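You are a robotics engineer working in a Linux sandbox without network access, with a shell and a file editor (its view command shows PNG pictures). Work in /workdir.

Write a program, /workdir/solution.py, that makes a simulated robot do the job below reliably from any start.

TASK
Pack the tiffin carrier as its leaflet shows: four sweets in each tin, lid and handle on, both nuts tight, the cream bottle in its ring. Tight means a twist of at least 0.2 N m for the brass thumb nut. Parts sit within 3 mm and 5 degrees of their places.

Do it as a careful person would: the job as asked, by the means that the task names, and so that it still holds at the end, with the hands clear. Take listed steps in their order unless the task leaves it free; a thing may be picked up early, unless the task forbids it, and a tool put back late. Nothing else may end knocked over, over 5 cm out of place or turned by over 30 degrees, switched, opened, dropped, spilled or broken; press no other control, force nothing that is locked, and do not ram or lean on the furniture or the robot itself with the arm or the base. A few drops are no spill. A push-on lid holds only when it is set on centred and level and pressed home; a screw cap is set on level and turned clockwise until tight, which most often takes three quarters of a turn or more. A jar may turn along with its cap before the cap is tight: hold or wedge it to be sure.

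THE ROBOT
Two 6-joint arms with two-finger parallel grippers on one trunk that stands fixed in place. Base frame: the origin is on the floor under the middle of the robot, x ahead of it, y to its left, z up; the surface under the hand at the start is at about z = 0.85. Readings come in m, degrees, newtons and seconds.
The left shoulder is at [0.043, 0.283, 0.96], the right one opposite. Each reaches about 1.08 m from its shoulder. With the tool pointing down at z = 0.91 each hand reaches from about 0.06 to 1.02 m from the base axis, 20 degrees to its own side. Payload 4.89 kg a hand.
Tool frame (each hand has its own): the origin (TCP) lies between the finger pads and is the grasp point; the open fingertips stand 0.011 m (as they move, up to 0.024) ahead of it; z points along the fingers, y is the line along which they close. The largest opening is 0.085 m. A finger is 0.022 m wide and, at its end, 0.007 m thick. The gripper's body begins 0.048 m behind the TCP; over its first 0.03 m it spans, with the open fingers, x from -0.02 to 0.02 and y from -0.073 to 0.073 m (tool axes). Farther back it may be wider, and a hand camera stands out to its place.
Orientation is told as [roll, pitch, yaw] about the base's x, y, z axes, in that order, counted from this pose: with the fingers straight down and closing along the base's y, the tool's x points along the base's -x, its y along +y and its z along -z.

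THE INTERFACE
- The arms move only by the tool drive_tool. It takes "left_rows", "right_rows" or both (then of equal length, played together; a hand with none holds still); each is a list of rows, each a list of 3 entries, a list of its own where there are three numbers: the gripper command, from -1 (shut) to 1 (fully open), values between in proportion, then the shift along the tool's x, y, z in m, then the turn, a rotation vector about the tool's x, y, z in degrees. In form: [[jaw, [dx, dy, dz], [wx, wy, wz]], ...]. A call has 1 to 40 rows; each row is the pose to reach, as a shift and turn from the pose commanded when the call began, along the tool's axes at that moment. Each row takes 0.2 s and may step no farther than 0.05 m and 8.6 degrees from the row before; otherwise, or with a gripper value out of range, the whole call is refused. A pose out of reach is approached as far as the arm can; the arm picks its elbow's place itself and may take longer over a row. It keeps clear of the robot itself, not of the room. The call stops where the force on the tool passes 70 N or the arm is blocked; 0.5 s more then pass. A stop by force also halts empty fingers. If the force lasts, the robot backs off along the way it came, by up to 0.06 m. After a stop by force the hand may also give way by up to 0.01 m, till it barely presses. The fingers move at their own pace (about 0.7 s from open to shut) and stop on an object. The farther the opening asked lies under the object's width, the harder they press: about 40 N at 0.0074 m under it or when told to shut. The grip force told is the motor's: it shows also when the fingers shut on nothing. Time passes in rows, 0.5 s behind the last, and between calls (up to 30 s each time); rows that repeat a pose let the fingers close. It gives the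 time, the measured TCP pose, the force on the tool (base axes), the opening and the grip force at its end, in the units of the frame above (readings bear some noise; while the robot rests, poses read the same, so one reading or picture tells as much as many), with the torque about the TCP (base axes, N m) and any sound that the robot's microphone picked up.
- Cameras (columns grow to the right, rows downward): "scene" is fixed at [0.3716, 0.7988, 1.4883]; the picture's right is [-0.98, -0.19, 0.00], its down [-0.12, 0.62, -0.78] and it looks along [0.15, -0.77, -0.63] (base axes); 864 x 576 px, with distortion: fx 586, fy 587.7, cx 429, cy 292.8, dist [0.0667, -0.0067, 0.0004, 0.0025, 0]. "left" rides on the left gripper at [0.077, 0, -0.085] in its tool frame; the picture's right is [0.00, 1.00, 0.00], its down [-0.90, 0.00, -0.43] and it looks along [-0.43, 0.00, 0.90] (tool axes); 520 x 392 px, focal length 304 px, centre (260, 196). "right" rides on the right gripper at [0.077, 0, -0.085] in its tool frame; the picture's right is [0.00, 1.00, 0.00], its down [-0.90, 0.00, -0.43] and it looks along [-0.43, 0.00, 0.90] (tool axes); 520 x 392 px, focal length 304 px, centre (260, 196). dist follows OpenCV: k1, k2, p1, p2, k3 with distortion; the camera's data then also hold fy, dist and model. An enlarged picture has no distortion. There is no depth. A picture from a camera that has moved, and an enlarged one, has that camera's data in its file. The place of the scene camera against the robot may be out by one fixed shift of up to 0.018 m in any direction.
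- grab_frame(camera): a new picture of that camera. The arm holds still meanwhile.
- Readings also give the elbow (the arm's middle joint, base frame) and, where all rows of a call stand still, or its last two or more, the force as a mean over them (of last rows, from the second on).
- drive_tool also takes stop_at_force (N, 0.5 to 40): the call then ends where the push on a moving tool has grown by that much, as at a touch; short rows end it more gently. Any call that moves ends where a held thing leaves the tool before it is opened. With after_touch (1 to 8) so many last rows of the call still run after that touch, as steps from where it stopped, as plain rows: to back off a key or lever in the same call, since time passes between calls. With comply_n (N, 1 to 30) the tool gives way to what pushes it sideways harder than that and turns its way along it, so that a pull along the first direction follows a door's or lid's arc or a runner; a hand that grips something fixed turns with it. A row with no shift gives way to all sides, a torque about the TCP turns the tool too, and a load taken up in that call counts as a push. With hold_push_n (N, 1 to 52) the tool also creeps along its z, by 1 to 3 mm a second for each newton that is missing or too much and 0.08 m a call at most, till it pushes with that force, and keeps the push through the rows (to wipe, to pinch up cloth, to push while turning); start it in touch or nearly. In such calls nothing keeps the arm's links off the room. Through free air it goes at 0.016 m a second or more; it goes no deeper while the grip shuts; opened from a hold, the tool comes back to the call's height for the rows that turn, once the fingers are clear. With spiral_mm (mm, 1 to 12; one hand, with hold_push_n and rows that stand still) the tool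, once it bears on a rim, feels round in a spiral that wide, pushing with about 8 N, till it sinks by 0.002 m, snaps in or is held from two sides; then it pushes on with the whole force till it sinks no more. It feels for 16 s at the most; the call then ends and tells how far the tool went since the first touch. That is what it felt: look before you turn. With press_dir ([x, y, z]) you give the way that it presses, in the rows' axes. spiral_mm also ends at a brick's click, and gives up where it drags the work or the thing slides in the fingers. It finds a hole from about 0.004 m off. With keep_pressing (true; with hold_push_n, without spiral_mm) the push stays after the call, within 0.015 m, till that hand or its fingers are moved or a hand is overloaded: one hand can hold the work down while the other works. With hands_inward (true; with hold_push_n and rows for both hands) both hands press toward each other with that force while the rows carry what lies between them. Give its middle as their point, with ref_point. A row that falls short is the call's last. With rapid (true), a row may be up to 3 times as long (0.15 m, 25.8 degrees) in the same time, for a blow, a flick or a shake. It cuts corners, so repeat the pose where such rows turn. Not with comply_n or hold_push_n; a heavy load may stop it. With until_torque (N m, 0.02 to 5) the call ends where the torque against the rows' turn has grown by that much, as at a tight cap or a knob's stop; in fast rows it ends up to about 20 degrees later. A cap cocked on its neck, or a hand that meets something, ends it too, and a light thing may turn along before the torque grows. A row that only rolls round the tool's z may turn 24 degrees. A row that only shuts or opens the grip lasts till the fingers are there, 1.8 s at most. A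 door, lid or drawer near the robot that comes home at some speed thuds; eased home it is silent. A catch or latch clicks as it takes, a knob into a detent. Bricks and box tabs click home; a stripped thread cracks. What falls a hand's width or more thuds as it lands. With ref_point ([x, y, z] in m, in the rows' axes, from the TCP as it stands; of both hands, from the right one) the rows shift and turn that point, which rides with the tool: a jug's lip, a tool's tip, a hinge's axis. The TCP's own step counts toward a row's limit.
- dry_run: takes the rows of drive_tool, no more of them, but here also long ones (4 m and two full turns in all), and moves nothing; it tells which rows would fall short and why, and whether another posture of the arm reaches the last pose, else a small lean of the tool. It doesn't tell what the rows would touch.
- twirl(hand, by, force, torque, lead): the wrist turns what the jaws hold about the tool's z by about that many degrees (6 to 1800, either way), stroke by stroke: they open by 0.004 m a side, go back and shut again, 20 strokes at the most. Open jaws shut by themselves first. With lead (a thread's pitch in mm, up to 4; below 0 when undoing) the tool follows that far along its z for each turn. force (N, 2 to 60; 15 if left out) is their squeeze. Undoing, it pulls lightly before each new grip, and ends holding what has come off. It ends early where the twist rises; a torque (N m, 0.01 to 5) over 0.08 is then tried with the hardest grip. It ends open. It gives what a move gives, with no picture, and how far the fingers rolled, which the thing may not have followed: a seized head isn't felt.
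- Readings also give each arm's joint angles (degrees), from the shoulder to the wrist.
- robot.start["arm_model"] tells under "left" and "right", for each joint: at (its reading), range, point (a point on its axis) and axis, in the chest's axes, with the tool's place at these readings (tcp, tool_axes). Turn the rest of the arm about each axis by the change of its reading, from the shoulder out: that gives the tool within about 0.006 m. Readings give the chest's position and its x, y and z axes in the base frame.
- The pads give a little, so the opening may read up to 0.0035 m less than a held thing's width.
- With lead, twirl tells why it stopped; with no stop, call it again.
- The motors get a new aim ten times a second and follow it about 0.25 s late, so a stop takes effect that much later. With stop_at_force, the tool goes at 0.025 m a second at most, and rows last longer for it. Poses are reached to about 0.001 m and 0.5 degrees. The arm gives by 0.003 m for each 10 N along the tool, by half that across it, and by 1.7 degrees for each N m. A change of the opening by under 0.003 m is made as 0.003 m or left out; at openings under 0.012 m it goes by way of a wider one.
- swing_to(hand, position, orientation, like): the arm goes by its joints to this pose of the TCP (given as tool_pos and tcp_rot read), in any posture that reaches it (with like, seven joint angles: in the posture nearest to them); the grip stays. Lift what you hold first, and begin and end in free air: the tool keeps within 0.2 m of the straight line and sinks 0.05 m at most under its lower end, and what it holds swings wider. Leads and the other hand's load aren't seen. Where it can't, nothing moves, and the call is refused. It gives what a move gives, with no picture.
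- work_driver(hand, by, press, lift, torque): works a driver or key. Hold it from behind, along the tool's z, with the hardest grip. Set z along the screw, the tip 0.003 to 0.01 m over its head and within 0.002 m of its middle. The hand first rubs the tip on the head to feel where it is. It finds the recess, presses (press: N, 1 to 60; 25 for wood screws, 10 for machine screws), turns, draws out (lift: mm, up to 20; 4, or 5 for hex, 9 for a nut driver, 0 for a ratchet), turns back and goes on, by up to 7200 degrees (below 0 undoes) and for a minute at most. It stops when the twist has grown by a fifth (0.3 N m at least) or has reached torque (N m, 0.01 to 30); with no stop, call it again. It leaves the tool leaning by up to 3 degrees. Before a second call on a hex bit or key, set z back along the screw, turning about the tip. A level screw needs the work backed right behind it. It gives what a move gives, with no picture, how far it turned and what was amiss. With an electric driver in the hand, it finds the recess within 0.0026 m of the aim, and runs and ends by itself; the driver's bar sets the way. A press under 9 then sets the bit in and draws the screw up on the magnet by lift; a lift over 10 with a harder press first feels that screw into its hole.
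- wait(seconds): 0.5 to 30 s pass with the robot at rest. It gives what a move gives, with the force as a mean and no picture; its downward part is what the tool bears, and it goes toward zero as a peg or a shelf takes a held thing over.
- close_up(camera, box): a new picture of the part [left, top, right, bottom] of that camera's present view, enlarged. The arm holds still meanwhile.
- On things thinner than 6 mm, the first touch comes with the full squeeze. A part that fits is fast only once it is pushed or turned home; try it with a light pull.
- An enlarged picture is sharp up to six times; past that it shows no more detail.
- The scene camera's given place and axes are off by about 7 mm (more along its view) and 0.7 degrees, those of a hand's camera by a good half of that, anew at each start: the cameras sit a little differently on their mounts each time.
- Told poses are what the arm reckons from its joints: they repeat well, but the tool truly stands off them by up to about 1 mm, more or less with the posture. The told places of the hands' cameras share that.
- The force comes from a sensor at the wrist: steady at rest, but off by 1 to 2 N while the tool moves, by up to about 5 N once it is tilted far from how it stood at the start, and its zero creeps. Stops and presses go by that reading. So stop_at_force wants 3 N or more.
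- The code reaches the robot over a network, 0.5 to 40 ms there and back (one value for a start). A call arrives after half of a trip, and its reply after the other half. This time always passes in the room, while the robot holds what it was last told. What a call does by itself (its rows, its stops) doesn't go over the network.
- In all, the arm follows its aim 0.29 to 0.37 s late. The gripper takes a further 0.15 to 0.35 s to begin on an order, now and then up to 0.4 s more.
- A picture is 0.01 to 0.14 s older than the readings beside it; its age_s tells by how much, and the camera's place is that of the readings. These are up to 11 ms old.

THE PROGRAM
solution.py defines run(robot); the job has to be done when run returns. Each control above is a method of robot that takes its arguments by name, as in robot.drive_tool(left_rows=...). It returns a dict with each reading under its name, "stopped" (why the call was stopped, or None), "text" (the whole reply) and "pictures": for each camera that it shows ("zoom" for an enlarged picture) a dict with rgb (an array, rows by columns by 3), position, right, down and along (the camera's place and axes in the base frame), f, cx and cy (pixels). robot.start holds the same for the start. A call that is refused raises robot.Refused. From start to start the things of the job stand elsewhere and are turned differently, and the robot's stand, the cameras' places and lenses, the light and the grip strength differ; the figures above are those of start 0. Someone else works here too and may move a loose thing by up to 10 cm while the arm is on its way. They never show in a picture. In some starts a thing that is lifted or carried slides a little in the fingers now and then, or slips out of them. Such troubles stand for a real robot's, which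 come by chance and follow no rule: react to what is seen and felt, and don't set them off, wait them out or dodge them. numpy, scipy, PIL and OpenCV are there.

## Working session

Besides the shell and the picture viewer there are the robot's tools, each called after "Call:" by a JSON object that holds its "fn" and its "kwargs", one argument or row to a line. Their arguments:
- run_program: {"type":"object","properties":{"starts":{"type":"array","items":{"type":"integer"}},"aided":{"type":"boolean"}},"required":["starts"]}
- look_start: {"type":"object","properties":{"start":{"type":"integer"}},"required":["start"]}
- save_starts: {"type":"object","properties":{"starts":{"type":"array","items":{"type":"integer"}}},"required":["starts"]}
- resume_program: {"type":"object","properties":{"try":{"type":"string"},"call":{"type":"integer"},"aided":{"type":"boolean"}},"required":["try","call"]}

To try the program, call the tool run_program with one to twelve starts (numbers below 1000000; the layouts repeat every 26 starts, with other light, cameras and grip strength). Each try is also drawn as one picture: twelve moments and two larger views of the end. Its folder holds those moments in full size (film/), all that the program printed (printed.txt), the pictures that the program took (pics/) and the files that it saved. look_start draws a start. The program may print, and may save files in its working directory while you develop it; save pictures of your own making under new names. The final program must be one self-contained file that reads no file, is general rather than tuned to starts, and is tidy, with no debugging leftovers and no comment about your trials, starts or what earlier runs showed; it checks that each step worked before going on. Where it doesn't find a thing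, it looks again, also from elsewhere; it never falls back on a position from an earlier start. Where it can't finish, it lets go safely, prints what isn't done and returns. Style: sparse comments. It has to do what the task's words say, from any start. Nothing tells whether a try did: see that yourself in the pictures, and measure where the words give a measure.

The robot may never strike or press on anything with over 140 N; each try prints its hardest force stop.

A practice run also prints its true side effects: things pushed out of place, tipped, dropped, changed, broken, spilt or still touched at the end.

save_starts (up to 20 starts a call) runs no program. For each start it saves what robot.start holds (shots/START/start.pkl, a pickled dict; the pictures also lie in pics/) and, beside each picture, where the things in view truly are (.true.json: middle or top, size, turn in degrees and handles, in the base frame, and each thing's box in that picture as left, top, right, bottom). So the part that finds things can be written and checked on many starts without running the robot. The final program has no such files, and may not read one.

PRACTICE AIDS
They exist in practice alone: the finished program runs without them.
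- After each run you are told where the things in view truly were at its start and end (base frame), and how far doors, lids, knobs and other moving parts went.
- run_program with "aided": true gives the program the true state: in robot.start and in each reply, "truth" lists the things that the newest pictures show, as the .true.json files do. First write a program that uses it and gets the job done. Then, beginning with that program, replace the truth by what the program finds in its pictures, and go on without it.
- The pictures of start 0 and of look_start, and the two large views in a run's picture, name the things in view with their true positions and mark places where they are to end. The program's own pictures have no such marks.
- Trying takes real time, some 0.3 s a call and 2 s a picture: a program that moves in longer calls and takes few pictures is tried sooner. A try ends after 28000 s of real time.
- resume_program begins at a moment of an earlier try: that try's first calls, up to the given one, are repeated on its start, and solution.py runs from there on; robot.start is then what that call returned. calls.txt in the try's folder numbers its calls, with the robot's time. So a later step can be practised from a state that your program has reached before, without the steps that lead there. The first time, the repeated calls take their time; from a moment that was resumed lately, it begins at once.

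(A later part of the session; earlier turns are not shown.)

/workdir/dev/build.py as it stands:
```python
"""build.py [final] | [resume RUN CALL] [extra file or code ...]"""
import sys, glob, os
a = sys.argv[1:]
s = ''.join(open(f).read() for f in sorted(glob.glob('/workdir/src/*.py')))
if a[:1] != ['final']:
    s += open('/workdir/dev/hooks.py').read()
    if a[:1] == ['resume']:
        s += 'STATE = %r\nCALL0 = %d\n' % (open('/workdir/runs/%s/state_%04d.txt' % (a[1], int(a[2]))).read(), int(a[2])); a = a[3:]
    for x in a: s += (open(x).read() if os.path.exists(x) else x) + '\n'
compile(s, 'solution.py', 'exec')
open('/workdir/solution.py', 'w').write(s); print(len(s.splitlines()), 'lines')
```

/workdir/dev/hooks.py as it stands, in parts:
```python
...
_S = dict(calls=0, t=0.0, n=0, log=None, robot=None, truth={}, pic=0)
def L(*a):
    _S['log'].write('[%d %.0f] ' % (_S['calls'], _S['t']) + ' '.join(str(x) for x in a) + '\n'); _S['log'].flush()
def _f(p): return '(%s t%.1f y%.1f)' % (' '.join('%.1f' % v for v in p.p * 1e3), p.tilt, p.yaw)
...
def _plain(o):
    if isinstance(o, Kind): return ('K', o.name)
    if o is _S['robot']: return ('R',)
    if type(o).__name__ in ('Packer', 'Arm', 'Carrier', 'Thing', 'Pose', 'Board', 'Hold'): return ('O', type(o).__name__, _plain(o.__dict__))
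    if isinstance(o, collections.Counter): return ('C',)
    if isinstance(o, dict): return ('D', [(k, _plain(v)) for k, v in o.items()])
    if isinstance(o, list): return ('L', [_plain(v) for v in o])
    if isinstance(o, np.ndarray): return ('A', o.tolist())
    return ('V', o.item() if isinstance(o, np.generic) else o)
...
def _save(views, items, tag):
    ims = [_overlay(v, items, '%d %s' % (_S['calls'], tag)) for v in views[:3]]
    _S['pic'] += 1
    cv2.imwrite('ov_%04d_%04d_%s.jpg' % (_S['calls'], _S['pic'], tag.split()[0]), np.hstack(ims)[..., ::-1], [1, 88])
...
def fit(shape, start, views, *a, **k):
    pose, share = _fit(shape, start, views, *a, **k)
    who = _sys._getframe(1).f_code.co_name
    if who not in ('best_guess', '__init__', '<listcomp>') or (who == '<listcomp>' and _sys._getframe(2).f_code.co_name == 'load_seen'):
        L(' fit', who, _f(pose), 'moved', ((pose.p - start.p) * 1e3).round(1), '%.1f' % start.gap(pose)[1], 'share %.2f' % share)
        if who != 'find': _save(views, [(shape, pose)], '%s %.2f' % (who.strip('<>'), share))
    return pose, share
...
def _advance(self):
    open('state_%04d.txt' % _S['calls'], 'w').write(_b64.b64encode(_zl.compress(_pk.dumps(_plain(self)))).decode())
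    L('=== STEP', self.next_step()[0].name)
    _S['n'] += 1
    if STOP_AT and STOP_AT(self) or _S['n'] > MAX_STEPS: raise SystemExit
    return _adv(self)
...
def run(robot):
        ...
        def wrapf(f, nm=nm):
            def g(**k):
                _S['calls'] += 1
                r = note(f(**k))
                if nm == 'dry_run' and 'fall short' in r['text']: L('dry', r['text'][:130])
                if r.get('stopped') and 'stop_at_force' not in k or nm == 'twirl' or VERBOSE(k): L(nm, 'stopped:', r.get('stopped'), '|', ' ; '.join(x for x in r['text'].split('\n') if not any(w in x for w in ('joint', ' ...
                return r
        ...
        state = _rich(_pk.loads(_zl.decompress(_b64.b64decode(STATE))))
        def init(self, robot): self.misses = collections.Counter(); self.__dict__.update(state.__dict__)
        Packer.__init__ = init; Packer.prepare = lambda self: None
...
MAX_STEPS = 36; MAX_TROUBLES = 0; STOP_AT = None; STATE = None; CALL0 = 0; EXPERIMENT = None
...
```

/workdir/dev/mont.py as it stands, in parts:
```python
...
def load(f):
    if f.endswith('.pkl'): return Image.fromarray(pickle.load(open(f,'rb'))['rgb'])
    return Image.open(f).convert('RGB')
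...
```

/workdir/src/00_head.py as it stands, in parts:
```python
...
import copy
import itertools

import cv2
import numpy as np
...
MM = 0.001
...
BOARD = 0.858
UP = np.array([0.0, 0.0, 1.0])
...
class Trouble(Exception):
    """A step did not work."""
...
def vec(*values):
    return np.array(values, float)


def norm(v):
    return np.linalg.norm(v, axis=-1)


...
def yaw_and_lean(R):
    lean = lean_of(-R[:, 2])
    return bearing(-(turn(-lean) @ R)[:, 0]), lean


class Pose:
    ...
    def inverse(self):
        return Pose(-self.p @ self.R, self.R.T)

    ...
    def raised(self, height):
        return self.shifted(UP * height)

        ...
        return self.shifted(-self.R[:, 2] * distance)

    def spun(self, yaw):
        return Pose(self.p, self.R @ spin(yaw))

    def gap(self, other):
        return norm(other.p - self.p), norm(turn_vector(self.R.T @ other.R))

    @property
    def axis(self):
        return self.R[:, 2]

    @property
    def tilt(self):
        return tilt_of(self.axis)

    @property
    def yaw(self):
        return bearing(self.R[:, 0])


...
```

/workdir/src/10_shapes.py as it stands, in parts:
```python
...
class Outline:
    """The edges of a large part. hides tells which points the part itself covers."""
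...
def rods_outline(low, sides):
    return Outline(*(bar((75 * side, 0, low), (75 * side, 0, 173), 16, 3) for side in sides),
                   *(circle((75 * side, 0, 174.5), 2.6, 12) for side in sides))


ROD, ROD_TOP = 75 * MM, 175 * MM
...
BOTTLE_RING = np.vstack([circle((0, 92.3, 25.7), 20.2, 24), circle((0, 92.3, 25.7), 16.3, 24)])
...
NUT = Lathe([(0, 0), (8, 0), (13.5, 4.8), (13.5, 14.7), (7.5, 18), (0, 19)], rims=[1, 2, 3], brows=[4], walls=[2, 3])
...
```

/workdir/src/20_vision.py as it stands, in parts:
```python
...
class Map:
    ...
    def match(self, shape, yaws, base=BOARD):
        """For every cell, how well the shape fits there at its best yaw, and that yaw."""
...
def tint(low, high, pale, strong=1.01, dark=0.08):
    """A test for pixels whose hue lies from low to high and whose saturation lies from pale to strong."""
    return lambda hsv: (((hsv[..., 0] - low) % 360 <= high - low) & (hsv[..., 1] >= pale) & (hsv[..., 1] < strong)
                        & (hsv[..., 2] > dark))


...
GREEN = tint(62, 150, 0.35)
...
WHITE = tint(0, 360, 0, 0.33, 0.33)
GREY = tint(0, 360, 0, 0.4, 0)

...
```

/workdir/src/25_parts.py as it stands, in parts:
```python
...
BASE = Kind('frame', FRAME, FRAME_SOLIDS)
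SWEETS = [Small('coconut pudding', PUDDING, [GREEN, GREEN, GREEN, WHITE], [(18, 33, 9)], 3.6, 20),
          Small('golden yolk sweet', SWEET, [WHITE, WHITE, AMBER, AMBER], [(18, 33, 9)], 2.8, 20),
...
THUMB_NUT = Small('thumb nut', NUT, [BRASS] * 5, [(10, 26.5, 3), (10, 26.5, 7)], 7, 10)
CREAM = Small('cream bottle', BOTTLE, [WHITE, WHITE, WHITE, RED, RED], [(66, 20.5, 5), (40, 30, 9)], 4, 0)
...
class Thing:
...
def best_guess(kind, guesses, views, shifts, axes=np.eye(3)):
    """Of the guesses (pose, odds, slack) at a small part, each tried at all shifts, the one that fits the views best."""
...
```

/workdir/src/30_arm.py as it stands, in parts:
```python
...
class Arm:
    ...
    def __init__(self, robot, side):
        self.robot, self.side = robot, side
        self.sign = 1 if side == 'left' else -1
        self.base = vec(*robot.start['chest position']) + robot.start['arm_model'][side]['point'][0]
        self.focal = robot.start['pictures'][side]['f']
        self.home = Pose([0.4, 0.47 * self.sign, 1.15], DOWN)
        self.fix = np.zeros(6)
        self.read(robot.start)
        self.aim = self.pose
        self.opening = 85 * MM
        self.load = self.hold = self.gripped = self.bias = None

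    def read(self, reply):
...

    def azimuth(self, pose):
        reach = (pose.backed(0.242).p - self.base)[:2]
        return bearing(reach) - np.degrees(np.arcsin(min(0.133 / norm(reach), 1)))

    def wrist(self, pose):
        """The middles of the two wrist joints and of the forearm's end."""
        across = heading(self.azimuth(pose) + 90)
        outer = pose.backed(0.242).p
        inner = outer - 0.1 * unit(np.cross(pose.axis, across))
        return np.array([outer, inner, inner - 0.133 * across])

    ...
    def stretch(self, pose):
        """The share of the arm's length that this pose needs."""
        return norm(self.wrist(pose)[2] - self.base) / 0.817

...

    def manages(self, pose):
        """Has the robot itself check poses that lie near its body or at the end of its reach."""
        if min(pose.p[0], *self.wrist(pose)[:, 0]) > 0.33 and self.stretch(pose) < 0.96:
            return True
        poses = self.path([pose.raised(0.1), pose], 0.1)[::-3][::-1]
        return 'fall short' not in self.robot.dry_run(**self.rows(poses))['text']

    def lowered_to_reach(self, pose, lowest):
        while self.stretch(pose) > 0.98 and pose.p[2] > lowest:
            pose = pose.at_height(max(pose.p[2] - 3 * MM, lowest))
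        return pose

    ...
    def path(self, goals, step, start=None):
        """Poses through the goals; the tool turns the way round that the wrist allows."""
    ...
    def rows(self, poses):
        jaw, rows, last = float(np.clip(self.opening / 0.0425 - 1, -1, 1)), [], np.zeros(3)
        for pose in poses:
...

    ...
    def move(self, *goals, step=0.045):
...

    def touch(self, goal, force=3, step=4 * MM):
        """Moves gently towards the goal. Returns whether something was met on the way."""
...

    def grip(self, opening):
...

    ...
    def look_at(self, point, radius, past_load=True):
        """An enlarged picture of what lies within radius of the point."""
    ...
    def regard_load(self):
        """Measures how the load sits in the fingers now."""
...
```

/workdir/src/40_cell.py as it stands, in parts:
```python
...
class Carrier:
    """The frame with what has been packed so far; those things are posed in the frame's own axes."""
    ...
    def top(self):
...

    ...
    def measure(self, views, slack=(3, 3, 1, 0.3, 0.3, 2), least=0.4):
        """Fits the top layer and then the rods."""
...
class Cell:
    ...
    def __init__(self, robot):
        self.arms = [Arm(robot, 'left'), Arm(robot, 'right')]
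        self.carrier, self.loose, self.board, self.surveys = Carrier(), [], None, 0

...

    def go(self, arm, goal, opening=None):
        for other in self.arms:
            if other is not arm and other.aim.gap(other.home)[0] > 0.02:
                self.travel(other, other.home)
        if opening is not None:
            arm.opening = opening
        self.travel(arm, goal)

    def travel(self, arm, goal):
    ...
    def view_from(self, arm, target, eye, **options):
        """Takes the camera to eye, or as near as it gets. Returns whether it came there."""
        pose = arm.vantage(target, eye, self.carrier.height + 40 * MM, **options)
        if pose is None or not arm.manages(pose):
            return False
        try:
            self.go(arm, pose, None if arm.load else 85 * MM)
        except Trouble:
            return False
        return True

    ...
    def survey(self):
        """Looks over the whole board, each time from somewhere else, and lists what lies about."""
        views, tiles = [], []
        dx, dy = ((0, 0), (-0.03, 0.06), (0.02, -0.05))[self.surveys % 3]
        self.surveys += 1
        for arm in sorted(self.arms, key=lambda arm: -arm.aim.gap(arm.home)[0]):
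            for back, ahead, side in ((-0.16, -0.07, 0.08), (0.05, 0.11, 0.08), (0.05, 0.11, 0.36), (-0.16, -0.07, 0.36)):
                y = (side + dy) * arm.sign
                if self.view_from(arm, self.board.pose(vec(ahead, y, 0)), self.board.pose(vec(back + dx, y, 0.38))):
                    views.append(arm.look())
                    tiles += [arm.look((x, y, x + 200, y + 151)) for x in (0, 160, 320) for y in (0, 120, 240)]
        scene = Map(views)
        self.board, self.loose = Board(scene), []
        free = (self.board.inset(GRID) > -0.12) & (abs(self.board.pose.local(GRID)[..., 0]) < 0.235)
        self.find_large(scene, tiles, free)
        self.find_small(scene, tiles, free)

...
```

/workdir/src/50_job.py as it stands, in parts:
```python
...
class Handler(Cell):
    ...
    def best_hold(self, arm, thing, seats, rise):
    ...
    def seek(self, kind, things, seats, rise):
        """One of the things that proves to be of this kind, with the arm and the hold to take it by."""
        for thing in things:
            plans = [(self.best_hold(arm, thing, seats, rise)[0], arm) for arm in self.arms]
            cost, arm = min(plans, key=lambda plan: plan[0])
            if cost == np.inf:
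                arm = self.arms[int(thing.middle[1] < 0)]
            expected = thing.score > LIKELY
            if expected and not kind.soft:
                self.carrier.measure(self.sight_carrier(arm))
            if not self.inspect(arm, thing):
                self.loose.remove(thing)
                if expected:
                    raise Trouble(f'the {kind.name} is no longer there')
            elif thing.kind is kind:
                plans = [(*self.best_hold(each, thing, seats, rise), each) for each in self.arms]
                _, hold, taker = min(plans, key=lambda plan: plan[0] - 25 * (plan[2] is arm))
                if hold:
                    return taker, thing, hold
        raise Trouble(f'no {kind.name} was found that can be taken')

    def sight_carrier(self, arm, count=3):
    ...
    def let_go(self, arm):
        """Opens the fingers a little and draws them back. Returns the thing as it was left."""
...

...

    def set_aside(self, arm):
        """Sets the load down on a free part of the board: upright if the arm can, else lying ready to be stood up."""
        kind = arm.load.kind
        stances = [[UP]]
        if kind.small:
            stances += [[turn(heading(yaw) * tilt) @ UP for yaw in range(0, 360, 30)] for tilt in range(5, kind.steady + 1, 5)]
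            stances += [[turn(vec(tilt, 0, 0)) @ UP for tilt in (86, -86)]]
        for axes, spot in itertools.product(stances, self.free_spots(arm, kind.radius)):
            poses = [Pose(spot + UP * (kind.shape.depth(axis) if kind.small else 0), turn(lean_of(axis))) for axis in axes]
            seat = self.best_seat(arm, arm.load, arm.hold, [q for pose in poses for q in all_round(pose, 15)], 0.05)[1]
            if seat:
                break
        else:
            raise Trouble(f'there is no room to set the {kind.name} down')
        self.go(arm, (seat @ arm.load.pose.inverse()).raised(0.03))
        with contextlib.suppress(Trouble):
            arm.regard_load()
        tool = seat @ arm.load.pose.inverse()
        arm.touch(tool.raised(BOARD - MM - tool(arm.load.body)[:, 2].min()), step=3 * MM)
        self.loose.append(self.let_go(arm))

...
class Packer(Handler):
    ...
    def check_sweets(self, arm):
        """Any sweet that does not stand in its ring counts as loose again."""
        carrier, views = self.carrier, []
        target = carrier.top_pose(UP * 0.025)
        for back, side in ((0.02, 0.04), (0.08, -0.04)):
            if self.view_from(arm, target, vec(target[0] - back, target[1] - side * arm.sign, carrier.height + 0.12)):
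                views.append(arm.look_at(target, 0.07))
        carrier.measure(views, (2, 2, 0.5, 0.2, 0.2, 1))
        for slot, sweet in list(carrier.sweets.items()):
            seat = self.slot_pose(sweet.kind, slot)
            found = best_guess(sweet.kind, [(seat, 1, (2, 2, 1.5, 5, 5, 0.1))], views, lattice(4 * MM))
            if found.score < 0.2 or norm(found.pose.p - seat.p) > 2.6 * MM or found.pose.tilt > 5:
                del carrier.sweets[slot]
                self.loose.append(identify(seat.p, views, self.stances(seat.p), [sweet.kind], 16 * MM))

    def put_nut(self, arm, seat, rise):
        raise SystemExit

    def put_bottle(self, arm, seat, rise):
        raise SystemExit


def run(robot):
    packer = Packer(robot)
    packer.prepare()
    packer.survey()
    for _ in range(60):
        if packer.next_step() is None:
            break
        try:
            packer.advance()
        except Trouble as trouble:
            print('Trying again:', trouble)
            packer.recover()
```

View /workdir/pics/m1.png

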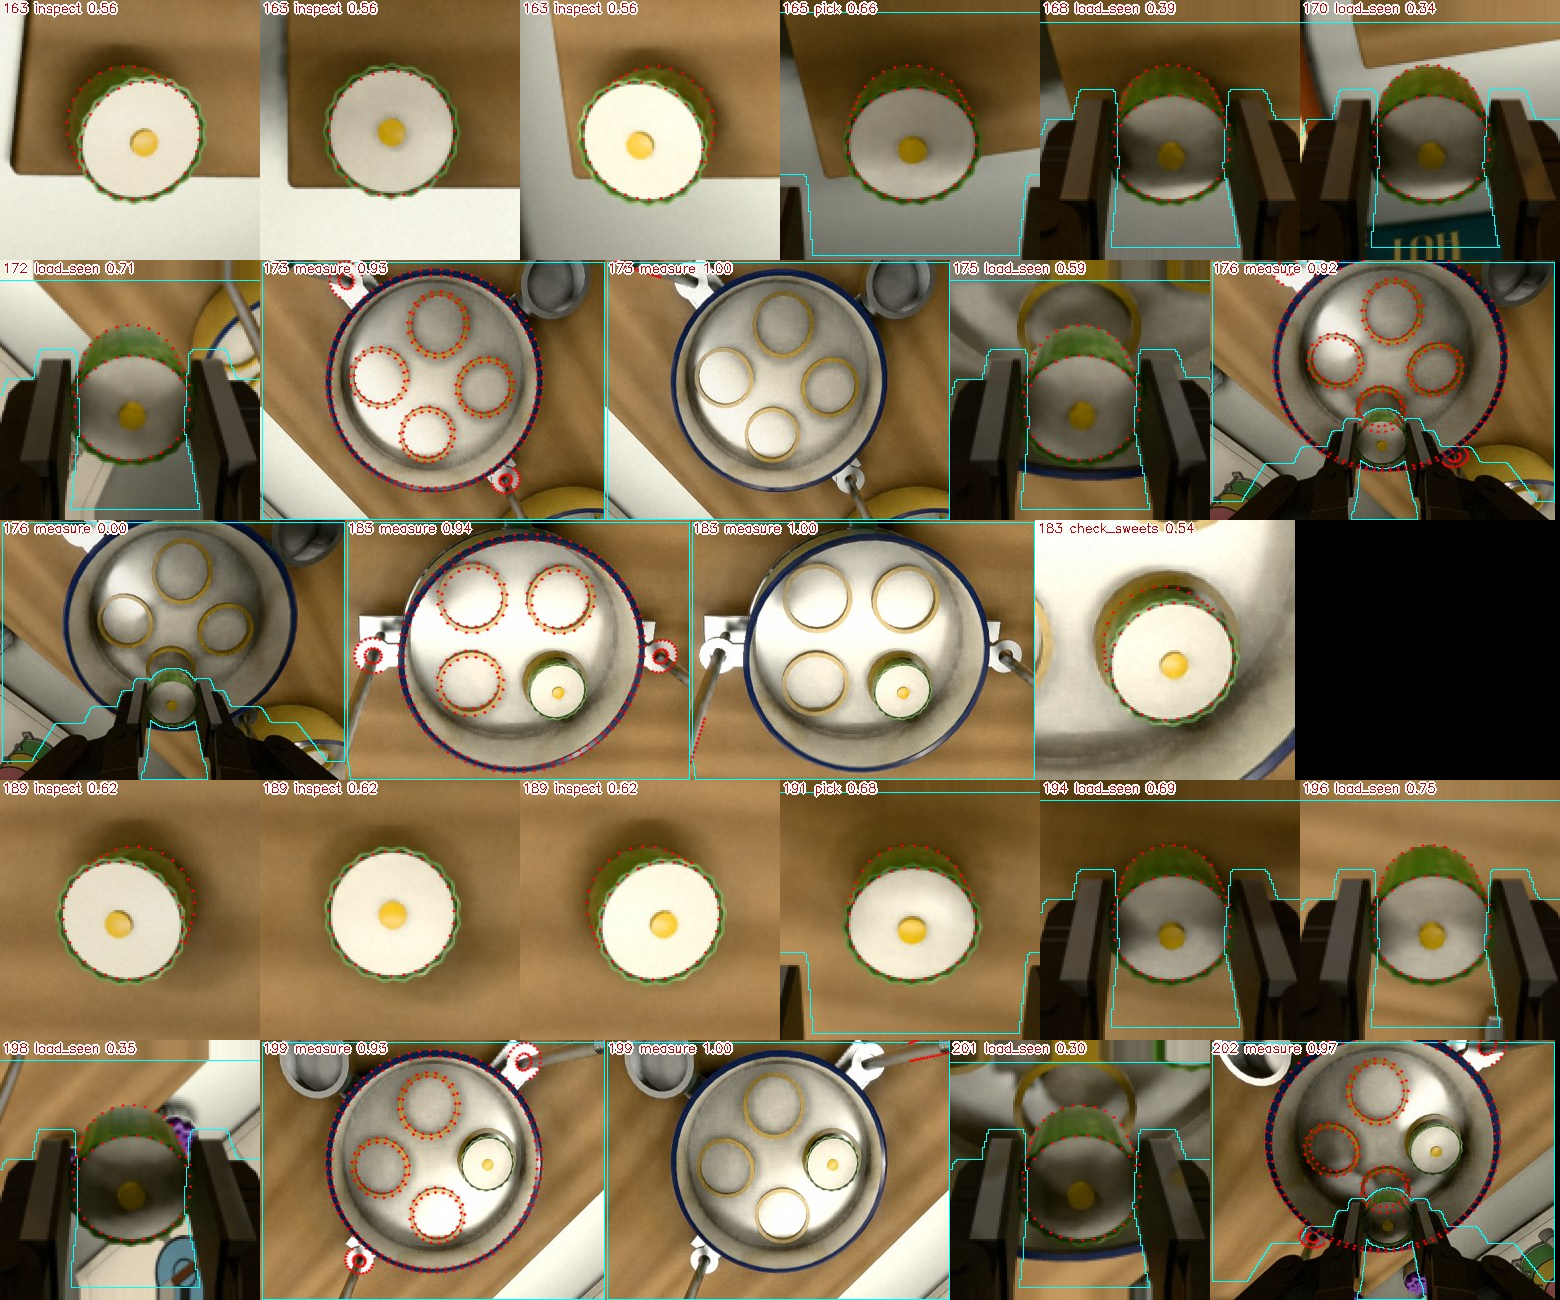

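```bash
cd /workdir; cat > dev/ed.py <<'E'
def sub(f,a,b):
    f='/workdir/'+f; s=open(f).read(); assert s.count(a)==1,(f,a,s.count(a)); open(f,'w').write(s.replace(a,b))
def between(f,a,b,new):
    f='/workdir/'+f; s=open(f).read(); i=s.index(a); j=s.index(b,i) if b else len(s); open(f,'w').write(s[:i]+new+s[j:])
HEAD,SHAPES,VISION,PARTS,ARM,CELL,JOB,HOOKS='src/00_head.py src/10_shapes.py src/20_vision.py src/25_parts.py src/30_arm.py src/40_cell.py src/50_job.py dev/hooks.py'.split()
E
cat > dev/lg.py <<'E'
"""lg.py RUN [from to] [-v pattern]: compact log"""
import sys,re
a=sys.argv[1:]; pat=None
if '-v' in a: i=a.index('-v'); pat=a[i+1]; a=a[:i]
lo,hi=(int(a[1]),int(a[2])) if len(a)>2 else (0,10**9)
c=0; out=[]; cur=''; dry=0
for l in open(f'/workdir/runs/{a[0]}/log.txt',errors='replace'):
    m=re.match(r'\[(\d+) (\d+)\] *(.*)',l)
    if not m: out.append(l.rstrip()[:200]); continue
    c,t,s=int(m[1]),m[2],re.sub(r' cpu [\d.]+','',m[3])
    if not lo<=c<=hi: continue
    if pat is not None:
        if re.search(pat,s): out.append(f'{c} '+re.sub(r' +',' ',s)[:330])
        continue
    if s.startswith('=== STEP'): out.append(f'{c}/{t}s {s[9:15]}:')
    elif not out: out.append('')
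    if s.startswith('seek'): m=re.search(r'seek (.).*?\((\S+) (\S+) \S+ t(\S+)',s); out[-1]+=f' {m[1]}({float(m[2]):.0f},{float(m[3]):.0f} t{float(m[4]):.0f})'
    elif s.startswith('identify inspect'): out[-1]+=' i'+s[17:20]+re.search(r'score 0(\S+)',s)[1]
    elif s.startswith('fit inspect'): out[-1]+=' i'+re.search(r'share (\S+)',s)[1]
    elif s.startswith('grip') and float(s.split()[3])<33 and s.split()[3] not in('15.0','28.0','31.5','25.5'): out[-1]+=f' g{s.split()[5]}/{s.split()[7]}'
    elif s.startswith('guess load_seen'): out[-1]+=' '+re.search(r'score 0(\S+)',s)[1]
    elif s.startswith('touch') and 'True' in s: out[-1]+=' T'+re.search(r'left \[.* (\S+) *\] F',s)[1]
    elif s.startswith('set_aside'): out[-1]+=' ASIDE'
    elif s.startswith('guess check_sweets'): m=re.search(r't([\d.]+) y.*moved \[ *(\S+) +(\S+) +(\S+?) *\] score 0(\S+)',s); out[-1]+=f' c{(float(m[2])**2+float(m[3])**2)**.5:.1f}/{float(m[1]):.0f}'
    elif s.startswith('dry'): out[-1]+='d'
    elif re.match('TROUBLE|survey|twirl|exit|END|NOTE|Traceback',s) or 'stopped:' in s and 'held thing left' not in s: out.append(f'   {c} '+re.sub(r' +',' ',s)[:250]); out.append('    ')
print('\n'.join(re.sub(r'd{4,}',lambda m:f' d*{len(m[0])}',o) for o in out if o.strip()))
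E
cd dev; python3 - <<'E'
from ed import *
sub(PARTS,"[GREEN, GREEN, GREEN, WHITE]","[GREEN, GREEN, GREEN, PALE]")
sub(VISION,"GREY = tint","PALE = tint(0, 360, 0, 0.33, 0.15)\nGREY = tint")
between(ARM,"    def manages(self","    def lowered_to_reach",'''    def manages(self, pose):
        """Has the robot itself check a pose that lies near its body or at the end of its reach."""
        if min(pose.p[0], *self.wrist(pose)[:, 0]) > 0.33 and self.stretch(pose) < 0.96 or not self.other.parked:
            return True
        poses = self.path([self.lowered_to_reach(pose.raised(0.1), pose.p[2])], 0.1)[::-3][::-1] + [pose]
        short = re.search(r'fall short: row ([\\d, ]+)', self.robot.dry_run(**self.rows(poses))['text'])
        return not short or int(re.findall(r'\\d+', short[1])[-1]) < len(poses) - 1

''')
sub(HEAD,"import itertools\n","import itertools\nimport re\n")
sub(ARM,"        self.load = self.hold = self.gripped = self.bias = None\n","        self.other = self.load = self.hold = self.gripped = self.bias = None\n")
sub(ARM,"    def azimuth(self","    @property\n    def parked(self):\n        return self.aim.gap(self.home)[0] < 0.02\n\n    def azimuth(self")
sub(CELL,"        self.carrier, self.loose, self.board, self.surveys =","        self.arms[0].other, self.arms[1].other = self.arms[::-1]\n        self.carrier, self.loose, self.board, self.surveys =")
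between(CELL,"    def go(self","        if opening is not None",'''    def park(self, arm):
        if not arm.parked:
            self.travel(arm, arm.home)

    def go(self, arm, goal, opening=None):
        self.park(arm.other)
''')
sub(CELL,"        if pose is None or not arm.manages(pose):","        self.park(arm.other)\n        if pose is None or not arm.manages(pose):")
sub(CELL,"sorted(self.arms, key=lambda arm: -arm.aim.gap(arm.home)[0])","sorted(self.arms, key=lambda arm: arm.parked)")
between(JOB,"                plans = [(*self.best_hold(each","        raise Trouble(f'no {kind.name} was",'''                for taker in sorted(self.arms, key=lambda each: self.best_hold(each, thing, seats, rise)[0] - 25 * (each is arm)):
                    self.park(taker.other)
                    hold = self.best_hold(taker, thing, seats, rise)[1]
                    if hold:
                        return taker, thing, hold
''')
sub(JOB,"norm(found.pose.p - seat.p) > 2.6 * MM or found.pose.tilt > 5:","norm(found.pose.p - seat.p) > 3 * MM or found.pose.tilt > 5.5:")
sub(HOOKS,"    if type(o).__name__ in ('Packer', 'Arm', 'Carrier', 'Thing', 'Pose', 'Board', 'Hold'): return ('O', type(o).__name__, _plain(o.__dict__))","    if type(o).__name__ in ('Packer', 'Arm', 'Carrier', 'Thing', 'Pose', 'Board', 'Hold'): return ('O', type(o).__name__, _plain({k: v for k, v in o.__dict__.items() if k != 'other'}))")
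sub(HOOKS,"self.__dict__.update(state.__dict__)","self.__dict__.update(state.__dict__); self.arms[0].other, self.arms[1].other = self.arms[::-1]")
sub(HOOKS,"                _S['calls'] += 1\n","                _S['calls'] += nm != 'dry_run'\n")
E
cd ..; tail -3 runs/021_start26/calls.txt; grep -c dry runs/021_start26/calls.txt; python3 dev/lg.py 021_start26
```

```text
755 404.1 s drive_tool
756 404.1 s close_up
757 404.1 s dry_run
428
156/0s coconu: icoc.56 r(753,-394 t0) g29.9/1.6 .39 .34 .71 .59d c1.6/0
183/175s coconu: icoc.62 r(558,-154 t0) g30.4/1.1 .69 .75 .35 .30 c1.5/1 c0.6/2
211/205s coconu: d*36 icoc.67 r(627,-430 t25) g29.9/0.8 .63 .68 .71 ASIDE
295/239s coconu: icoc.66 l(531,61 t0) g29.7/0.7 .31 .36 .28 .30d c1.6/2 c0.6/2 c1.8/3
323/276s coconu: icoc.68 d*299 r(433,-14 t30) g29.9/1.5 .66 .67 .64 ASIDE
696/322s coconu: icoc.66 l(531,60 t0) g29.9/1.4 .36 .36 .62 .40d c1.5/1 c0.6/2 c1.8/2 c1.2/1
723/360s yellow:dd i0.97d l(671,155 t0) g4.0/28.6 T5.7d
757/404s golden:
   757 exit
   757 END
```

```bash
cd /workdir/dev; python3 - <<'E'
from ed import *
sub(HOOKS,"_S['calls'] += nm != 'dry_run'","_S['calls'] += 1")
E
cd ..; python3 dev/build.py resume 021_start26 757 "STOP_AT=lambda p: len(p.carrier.layers)>5; MAX_STEPS=16; MAX_TROUBLES=1"
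```

```text
1702 lines
```

Call:
{"fn": "resume_program", "kwargs": {
  "try": "021_start26",
  "call": 757,
  "aided": true
}}

```text
start 26: the program ran to its end; ended at 468 s after 97 calls; force stops 0; side effects: pinto thong3 is still touched; picture: runs/022_start26/film.png
truly, at the start (base frame, m): tiffin frame middle [0.641, -0.02, 0.945], turned -90.0 degrees; green tiffin tin middle [0.745, 0.326, 0.882], turned -3.0 degrees; coconut pudding middle [0.753, -0.393, 0.868], turned 162.0 degrees; coconut pudding middle [0.627, -0.43, 0.864], turned 136.0 degrees; coconut pudding middle [0.558, -0.153, 0.868], turned 10.0 degrees; coconut pudding middle [0.433, -0.014, 0.865], turned -98.0 degrees; yellow tiffin tin middle [0.67, 0.155, 0.882], turned 0.0 degrees; golden yolk sweet middle [0.681, -0.363, 0.871], turned 90.0 degrees; golden yolk sweet middle [0.656, -0.291, 0.871], turned -108.0 degrees; golden yolk sweet middle [0.784, -0.245, 0.867], turned -84.0 degrees; golden yolk sweet middle [0.686, -0.214, 0.871], turned 31.0 degrees; pink tiffin tin middle [0.495, -0.359, 0.882], turned 90.0 degrees; flower dumpling middle [0.578, -0.233, 0.871], turned -159.0 degrees; flower dumpling middle [0.728, -0.278, 0.871], turned 89.0 degrees; flower dumpling middle [0.788, -0.104, 0.863], turned -104.0 degrees; flower dumpling middle [0.745, -0.165, 0.871], turned 141.0 degrees
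truly, at the end (base frame, m): tiffin frame middle [0.641, -0.02, 0.945], turned -90.0 degrees; green tiffin tin middle [0.664, -0.02, 0.888], turned -90.0 degrees; coconut pudding middle [0.689, 0.003, 0.882], turned -141.0 degrees; coconut pudding middle [0.623, -0.022, 0.888], turned 20.0 degrees; coconut pudding middle [0.643, -0.048, 0.886], turned -105.0 degrees; coconut pudding middle [0.643, 0.005, 0.889], turned -161.0 degrees; yellow tiffin tin middle [0.663, 0.174, 0.882], turned 2.0 degrees; golden yolk sweet middle [0.681, -0.363, 0.871], turned 90.0 degrees; golden yolk sweet middle [0.656, -0.291, 0.871], turned -108.0 degrees; golden yolk sweet middle [0.784, -0.245, 0.867], turned -84.0 degrees; golden yolk sweet middle [0.689, 0.005, 1.064], turned 71.0 degrees; pink tiffin tin middle [0.495, -0.359, 0.882], turned 90.0 degrees; flower dumpling middle [0.578, -0.233, 0.871], turned -159.0 degrees; flower dumpling middle [0.728, -0.278, 0.871], turned 89.0 degrees; flower dumpling middle [0.788, -0.104, 0.863], turned -104.0 degrees; flower dumpling middle [0.745, -0.165, 0.871], turned 141.0 degrees
Trying again: the left arm did not arrive (out of reach)
Trying again: the carrier is not where it was
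```

```bash
cd /workdir; python3 dev/lg.py 022_start26
```

```text
757/0s golden:
   758 TROUBLE in seek the left arm did not arrive (out of reach)
   837 survey pink:1.00/0 lid:1.00/0 hand:1.00/1 flow:0.63/0 flow:0.56/0 flow:0.56/0 gold:0.24/85 gold:0.19/85 flow:0.23/179 gold:0.60/23 flow:0.40/0 gold:0.24/87 thum:0.62/0 gold:0.50/0 gold:0.53/0 gold:0.46/0 thum:0.36/86 gold:0.21/80 gold:0.14/88 crea:0.
837/427s golden: igol.51 r(685,-214 t0) g32.3/4.1 .61 .53 .56
   854 exit
   854 END
```

View /workdir/runs/022_start26/film.png

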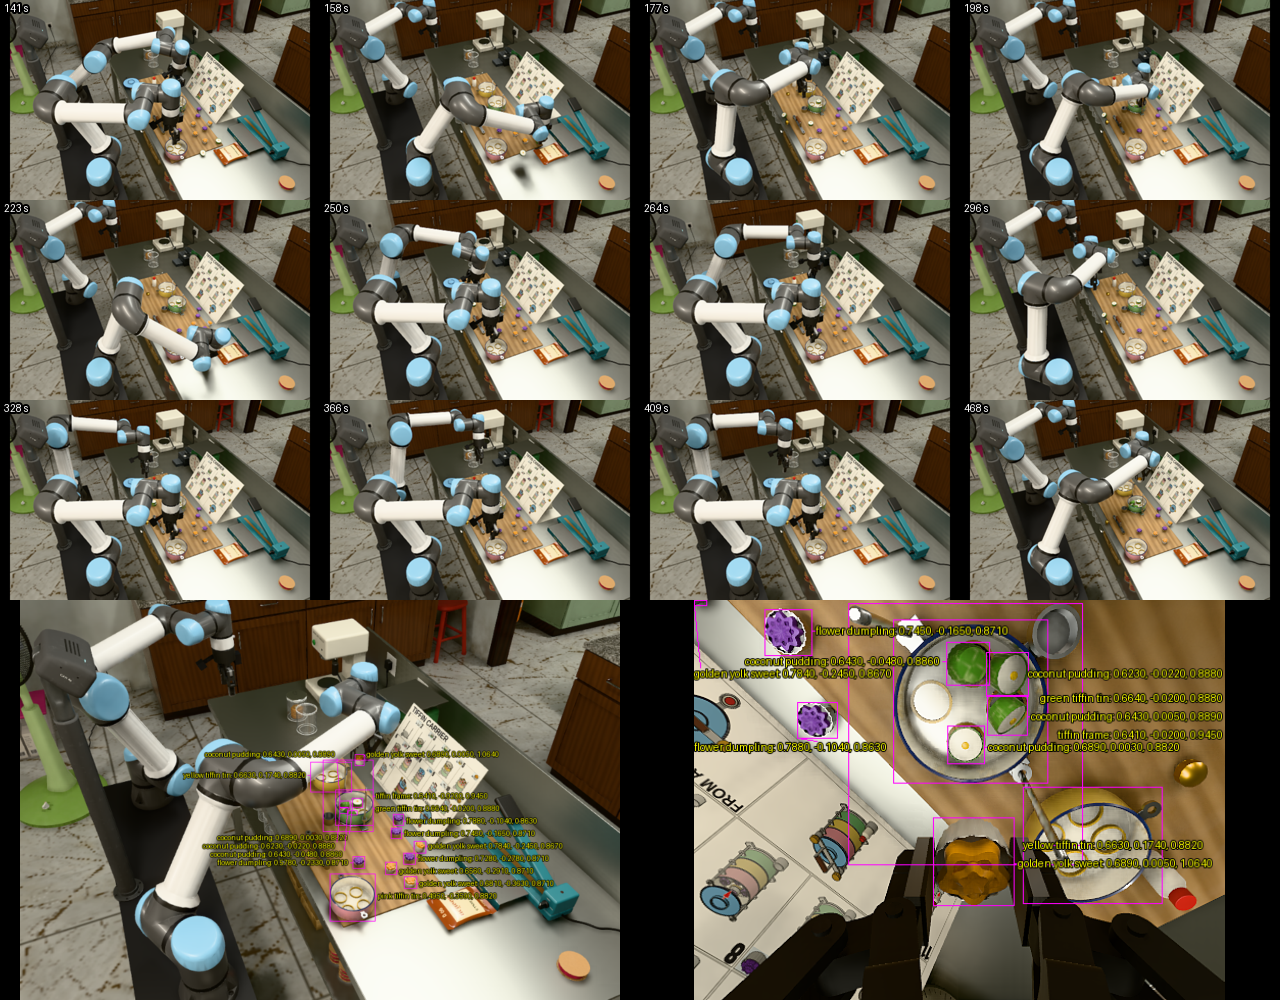

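```bash
cd /workdir; diff <(head -757 runs/021_start26/calls.txt) <(head -757 runs/022_start26/calls.txt) | head -20; head -3 runs/022_start26/calls.txt; wc -l runs/022_start26/calls.txt; sed -n '154,160p' runs/021_start26/calls.txt; cat runs/022_start26/printed.txt | head; ls runs/022_start26 | grep -v ov_
```

```text
204c204
< 204 197.7 s drive_tool
---
> 204 197.8 s drive_tool
206,207c206,207
< 206 200.8 s drive_tool
< 207 200.8 s dry_run
---
> 206 200.9 s drive_tool
> 207 200.9 s dry_run
209c209
< 209 203.9 s close_up
---
> 209 204.0 s close_up
211c211
< 211 205.2 s close_up
---
> 211 205.3 s close_up
213c213
< 213 205.5 s dry_run
1 1.7 s drive_tool
2 1.7 s grab_frame
3 3.3 s drive_tool
854 runs/022_start26/calls.txt
154 139.2 s close_up
155 140.6 s drive_tool
156 140.7 s close_up
157 144.8 s drive_tool
158 147.5 s drive_tool
159 147.6 s close_up
160 149.0 s drive_tool
Trying again: the left arm did not arrive (out of reach)
Trying again: the carrier is not where it was
calls.txt
film
film.png
log.txt
pics
printed.txt
solution.py
state_0757.txt
state_0837.txt
```

```bash
cd /workdir/dev
python3 - <<'E'
from ed import *
between(JOB,"    def put_nut","\n\ndef run",'''    def put_nut(self, arm, seat, rise):
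        carrier = self.carrier
        local = carrier.pose.inverse() @ seat
        side = int(np.sign(local.p[0]))

        def tool(height):
            return (carrier.pose @ local).raised(height) @ arm.load.pose.inverse()

        self.go(arm, arm.lowered_to_reach(tool(0.05), tool(rise).p[2]))
        arm.regard_load()
        carrier.measure([arm.look_at(carrier.pose(vec(side * 0.04, 0, 0.17)), 0.11)], (2, 2, 0.3, 0.1, 0.1, 1), 0.3)
        arm.move(tool(rise))
        arm.regard_load()
        view = arm.look_at(carrier.pose(vec(side * ROD, 0, 0.17)), 0.025)
        carrier.pose, _ = fit(rods_outline(165, [side]), carrier.pose, [view], (1, 1, 0.2, 0.01, 0.01, 0.01), (2, 1))
        arm.move(tool(3 * MM))
        arm.touch(tool(-13 * MM), force=4, step=2 * MM)
        NUTTEST(self, arm, side)

    def put_bottle(self, arm, seat, rise):
        carrier = self.carrier
        local = carrier.pose.inverse() @ seat

        def tool(height):
            return (carrier.pose @ local).raised(height) @ arm.load.pose.inverse()

        self.go(arm, arm.lowered_to_reach(tool(0.19), tool(rise).p[2]))
        for height in (rise + 15 * MM, rise):
            arm.regard_load()
            view = arm.look_at(carrier.pose(vec(0, 92.3, 25) * MM), 0.04)
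            carrier.pose, share = fit(Outline(BOTTLE_RING), carrier.pose, [view], (2, 2, 0.3, 0.01, 0.01, 0.01))
            if share < 0.4:
                raise Trouble('the ring is not where it was')
            arm.move(tool(height), step=0.03)
        arm.touch(tool(-8 * MM), step=3 * MM)
        self.let_go(arm)
        carrier.bottle = Thing(CREAM, local)
''')
E
cat > exp_nut.py <<'E'
Carrier.free_slots = property(lambda s: [])
Carrier.outline = lambda s: s.top.kind.shape
def NUTTEST(p, arm, side):
    c = p.carrier
    def z(): return ((arm.pose @ arm.load.pose).p[2] - NUT.height / 2 - BOARD) * 1e3
    L('NOTE nut bottom at %.1f' % z(), 'F', arm.force)
    arm.look_at(c.pose(vec(side * ROD, 0, 0.175)), 0.04)
    for k in range(4):
        r = arm.read(arm.robot.twirl(hand=arm.side, by=720 if k == 0 else 1440, force=15, torque=0.28, lead=1.0))
        arm.aim = arm.pose
        L('NOTE after twirl z %.1f yaw %.0f w %.1f' % (z(), yaw_and_lean(arm.pose.R)[0], arm.width * 1e3), [x for x in r if x not in ('text', 'pictures') and not x.startswith(('left_', 'right_'))])
        v = arm.look_at(c.pose(vec(side * ROD, 0, 0.175)), 0.04, past_load=False); _save([v], [], 'nut')
        if 'twist' in r['text'] or 'tight' in r['text'] or r['stopped']: break
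    arm.opening = 0.04; arm.grip(0.04)
    thing = Thing(THUMB_NUT, c.pose.inverse() @ arm.pose @ arm.load.pose); arm.load = None
    arm.move(arm.aim.raised(0.05))
    c.nuts[side] = thing
    views = p.sight_carrier(arm); c.measure(views, (4, 4, 1, .3, .3, 8), 0.3)
    f = best_guess(THUMB_NUT, [(c.pose @ thing.pose, 1, (2, 2, 4, 2, 2, .1))], views, np.outer(np.arange(-8, 9, 2) * MM, UP))
    L('NOTE nut seen', _f(c.pose.inverse() @ f.pose), f.score, 'carrier', _f(c.pose))
MAX_TROUBLES = 1; MAX_STEPS = 11
E
cd ..; python3 dev/build.py dev/exp_nut.py
```

```text
1753 lines
```

Call:
{"fn": "run_program", "kwargs": {
  "starts": [28,29,33,48],
  "aided": true
}}

```text
start 28: the program ran to its end; ended at 602 s after 637 calls; force stops 0; side effects: none; picture: runs/023_start28/film.png
truly, at the start (base frame, m): tiffin frame middle [0.541, -0.12, 0.945], turned -90.0 degrees; green tiffin tin middle [0.591, 0.225, 0.882], turned -95.0 degrees; coconut pudding middle [0.525, -0.448, 0.868], turned 7.0 degrees; coconut pudding middle [0.443, -0.512, 0.868], turned 74.0 degrees; coconut pudding middle [0.524, -0.239, 0.868], turned -102.0 degrees; coconut pudding middle [0.328, -0.078, 0.864], turned -98.0 degrees; yellow tiffin tin middle [0.57, 0.055, 0.882], turned 0.0 degrees; golden yolk sweet middle [0.518, -0.379, 0.871], turned -95.0 degrees; golden yolk sweet middle [0.581, -0.397, 0.871], turned 107.0 degrees; golden yolk sweet middle [0.699, -0.195, 0.865], turned -89.0 degrees; golden yolk sweet middle [0.581, -0.265, 0.871], turned 141.0 degrees; pink tiffin tin middle [0.389, -0.404, 0.882], turned -5.0 degrees; flower dumpling middle [0.543, -0.532, 0.867], turned -83.0 degrees; flower dumpling middle [0.698, -0.4, 0.863], turned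 -148.0 degrees; flower dumpling middle [0.596, -0.342, 0.871], turned -109.0 degrees; flower dumpling middle [0.645, -0.265, 0.871], turned 141.0 degrees
truly, at the end (base frame, m): tiffin frame middle [0.542, -0.118, 0.945], turned -91.0 degrees; green tiffin tin middle [0.565, -0.118, 0.888], turned -91.0 degrees; coconut pudding middle [0.525, -0.448, 0.868], turned 7.0 degrees; coconut pudding middle [0.443, -0.512, 0.868], turned 74.0 degrees; coconut pudding middle [0.524, -0.239, 0.868], turned -102.0 degrees; coconut pudding middle [0.328, -0.078, 0.864], turned -99.0 degrees; yellow tiffin tin middle [0.567, -0.118, 0.932], turned 90.0 degrees; golden yolk sweet middle [0.518, -0.379, 0.871], turned -95.0 degrees; golden yolk sweet middle [0.581, -0.397, 0.871], turned 107.0 degrees; golden yolk sweet middle [0.581, -0.265, 0.871], turned 141.0 degrees; pink tiffin tin middle [0.567, -0.119, 0.976], turned 90.0 degrees; flower dumpling middle [0.543, -0.533, 0.867], turned -82.0 degrees; flower dumpling middle [0.698, -0.4, 0.863], turned -148.0 degrees; flower dumpling middle [0.596, -0.342, 0.871], turned -109.0 degrees; blue tiffin lid middle [0.566, -0.118, 1.012], turned 90.0 degrees; tiffin handle middle [0.566, -0.115, 1.04], turned -90.0 degrees
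Trying again: the carrier is not where it was
Trying again: the carrier is not where it was

start 29: the program ran to its end; ended at 643 s after 487 calls; force stops 0; side effects: none; picture: runs/023_start29/film.png
truly, at the start (base frame, m): tiffin frame middle [0.691, -0.02, 0.945], turned -90.0 degrees; green tiffin tin middle [0.795, 0.352, 0.882], turned -48.0 degrees; coconut pudding middle [0.675, -0.308, 0.868], turned 161.0 degrees; coconut pudding middle [0.607, -0.216, 0.868], turned 9.0 degrees; coconut pudding middle [0.481, -0.185, 0.865], turned -26.0 degrees; coconut pudding middle [0.644, -0.144, 0.868], turned 13.0 degrees; yellow tiffin tin middle [0.72, 0.155, 0.882], turned 0.0 degrees; golden yolk sweet middle [0.731, -0.363, 0.871], turned 90.0 degrees; golden yolk sweet middle [0.864, -0.313, 0.863], turned 52.0 degrees; golden yolk sweet middle [0.715, -0.248, 0.871], turned 169.0 degrees; golden yolk sweet middle [0.731, -0.165, 0.871], turned 141.0 degrees; pink tiffin tin middle [0.514, -0.405, 0.882], turned -80.0 degrees; flower dumpling middle [0.795, -0.363, 0.871], turned 90.0 degrees; flower dumpling middle [0.795, -0.297, 0.871], turned 107.0 degrees; flower dumpling middle [0.807, -0.179, 0.871], turned 115.0 degrees; flower dumpling middle [0.843, -0.12, 0.865], turned 98.0 degrees
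truly, at the end (base frame, m): tiffin frame middle [0.691, -0.019, 0.945], turned -92.0 degrees; green tiffin tin middle [0.715, -0.02, 0.888], turned -92.0 degrees; coconut pudding middle [0.675, -0.308, 0.868], turned 161.0 degrees; coconut pudding middle [0.607, -0.216, 0.868], turned 9.0 degrees; coconut pudding middle [0.48, -0.185, 0.865], turned -25.0 degrees; coconut pudding middle [0.644, -0.144, 0.868], turned 12.0 degrees; yellow tiffin tin middle [0.714, -0.02, 0.932], turned -92.0 degrees; golden yolk sweet middle [0.731, -0.363, 0.871], turned 90.0 degrees; golden yolk sweet middle [0.864, -0.313, 0.863], turned 52.0 degrees; golden yolk sweet middle [0.715, -0.248, 0.871], turned 169.0 degrees; golden yolk sweet middle [0.731, -0.165, 0.871], turned 141.0 degrees; pink tiffin tin middle [0.716, -0.021, 0.976], turned 88.0 degrees; flower dumpling middle [0.795, -0.363, 0.871], turned 90.0 degrees; flower dumpling middle [0.795, -0.297, 0.871], turned 107.0 degrees; flower dumpling middle [0.807, -0.179, 0.871], turned 115.0 degrees; blue tiffin lid middle [0.715, -0.021, 1.011], turned -92.0 degrees
Trying again: the yellow tin is no longer there
Trying again: the carrier is not where it was

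start 33: the program ran to its end; ended at 316 s after 373 calls; force stops 0; side effects: none; picture: runs/023_start33/film.png
truly, at the start (base frame, m): tiffin frame middle [0.591, -0.02, 0.945], turned -90.0 degrees; green tiffin tin middle [0.666, 0.34, 0.882], turned -56.0 degrees; coconut pudding middle [0.566, -0.402, 0.868], turned -128.0 degrees; coconut pudding middle [0.567, -0.297, 0.868], turned 107.0 degrees; coconut pudding middle [0.494, -0.2, 0.868], turned -1.0 degrees; coconut pudding middle [0.577, -0.171, 0.868], turned -171.0 degrees; yellow tiffin tin middle [0.62, 0.155, 0.882], turned 0.0 degrees; golden yolk sweet middle [0.631, -0.363, 0.871], turned 90.0 degrees; golden yolk sweet middle [0.631, -0.297, 0.871], turned 107.0 degrees; golden yolk sweet middle [0.633, -0.184, 0.871], turned 98.0 degrees; golden yolk sweet middle [0.732, -0.095, 0.867], turned -22.0 degrees; pink tiffin tin middle [0.424, -0.384, 0.882], turned 148.0 degrees; flower dumpling middle [0.695, -0.363, 0.871], turned 90.0 degrees; flower dumpling middle [0.715, -0.292, 0.871], turned 172.0 degrees; flower dumpling middle [0.695, -0.231, 0.871], turned 124.0 degrees; flower dumpling middle [0.695, -0.165, 0.871], turned 141.0 degrees
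truly, at the end (base frame, m): tiffin frame middle [0.591, -0.02, 0.945], turned -90.0 degrees; green tiffin tin middle [0.615, -0.02, 0.888], turned -90.0 degrees; coconut pudding middle [0.566, -0.402, 0.868], turned -128.0 degrees; coconut pudding middle [0.567, -0.297, 0.868], turned 107.0 degrees; coconut pudding middle [0.494, -0.2, 0.868], turned -1.0 degrees; coconut pudding middle [0.577, -0.171, 0.868], turned -171.0 degrees; yellow tiffin tin middle [0.616, -0.02, 0.932], turned -90.0 degrees; golden yolk sweet middle [0.631, -0.363, 0.871], turned 90.0 degrees; golden yolk sweet middle [0.631, -0.297, 0.871], turned 107.0 degrees; golden yolk sweet middle [0.633, -0.184, 0.871], turned 98.0 degrees; golden yolk sweet middle [0.732, -0.095, 0.867], turned -22.0 degrees; pink tiffin tin middle [0.614, -0.019, 0.976], turned -90.0 degrees; flower dumpling middle [0.695, -0.363, 0.871], turned 90.0 degrees; flower dumpling middle [0.715, -0.292, 0.871], turned 172.0 degrees; flower dumpling middle [0.695, -0.231, 0.871], turned 124.0 degrees; flower dumpling middle [0.695, -0.165, 0.871], turned 141.0 degrees
Trying again: the yellow tin is no longer there
Trying again: the left arm did not arrive (stopped in row 6 (left hand): the held thing left the tool; the commanded pose is now the measured one)

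start 48: the program ran to its end; ended at 286 s after 356 calls; force stops 0; side effects: none; picture: runs/023_start48/film.png
truly, at the start (base frame, m): tiffin frame middle [0.591, 0.03, 0.945], turned -90.0 degrees; green tiffin tin middle [0.654, 0.4, 0.882], turned -49.0 degrees; coconut pudding middle [0.551, -0.31, 0.868], turned 37.0 degrees; coconut pudding middle [0.561, -0.363, 0.868], turned -5.0 degrees; coconut pudding middle [0.567, -0.181, 0.868], turned 124.0 degrees; coconut pudding middle [0.553, -0.113, 0.868], turned -83.0 degrees; yellow tiffin tin middle [0.62, 0.205, 0.882], turned 0.0 degrees; golden yolk sweet middle [0.631, -0.313, 0.871], turned 90.0 degrees; golden yolk sweet middle [0.631, -0.247, 0.871], turned 107.0 degrees; golden yolk sweet middle [0.631, -0.181, 0.871], turned 124.0 degrees; golden yolk sweet middle [0.669, -0.108, 0.871], turned -29.0 degrees; pink tiffin tin middle [0.418, -0.302, 0.882], turned -65.0 degrees; flower dumpling middle [0.695, -0.313, 0.871], turned 90.0 degrees; flower dumpling middle [0.695, -0.247, 0.871], turned 107.0 degrees; flower dumpling middle [0.695, -0.181, 0.871], turned 124.0 degrees; flower dumpling middle [0.74, -0.104, 0.863], turned 4.0 degrees
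truly, at the end (base frame, m): tiffin frame middle [0.591, 0.031, 0.945], turned -90.0 degrees; green tiffin tin middle [0.614, 0.029, 0.888], turned -90.0 degrees; coconut pudding middle [0.551, -0.31, 0.868], turned 37.0 degrees; coconut pudding middle [0.561, -0.363, 0.868], turned -5.0 degrees; coconut pudding middle [0.567, -0.181, 0.868], turned 124.0 degrees; coconut pudding middle [0.553, -0.113, 0.868], turned -83.0 degrees; yellow tiffin tin middle [0.616, 0.032, 0.933], turned -90.0 degrees; golden yolk sweet middle [0.631, -0.313, 0.871], turned 90.0 degrees; golden yolk sweet middle [0.631, -0.247, 0.871], turned 107.0 degrees; golden yolk sweet middle [0.631, -0.181, 0.871], turned 124.0 degrees; golden yolk sweet middle [0.669, -0.108, 0.871], turned -29.0 degrees; pink tiffin tin middle [0.418, -0.302, 0.882], turned -65.0 degrees; flower dumpling middle [0.695, -0.313, 0.871], turned 90.0 degrees; flower dumpling middle [0.695, -0.247, 0.871], turned 107.0 degrees; flower dumpling middle [0.695, -0.181, 0.871], turned 124.0 degrees; flower dumpling middle [0.74, -0.104, 0.863], turned 4.0 degrees
Trying again: the fingers met something at the pink tin
Trying again: the fingers met something at the pink tin
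```

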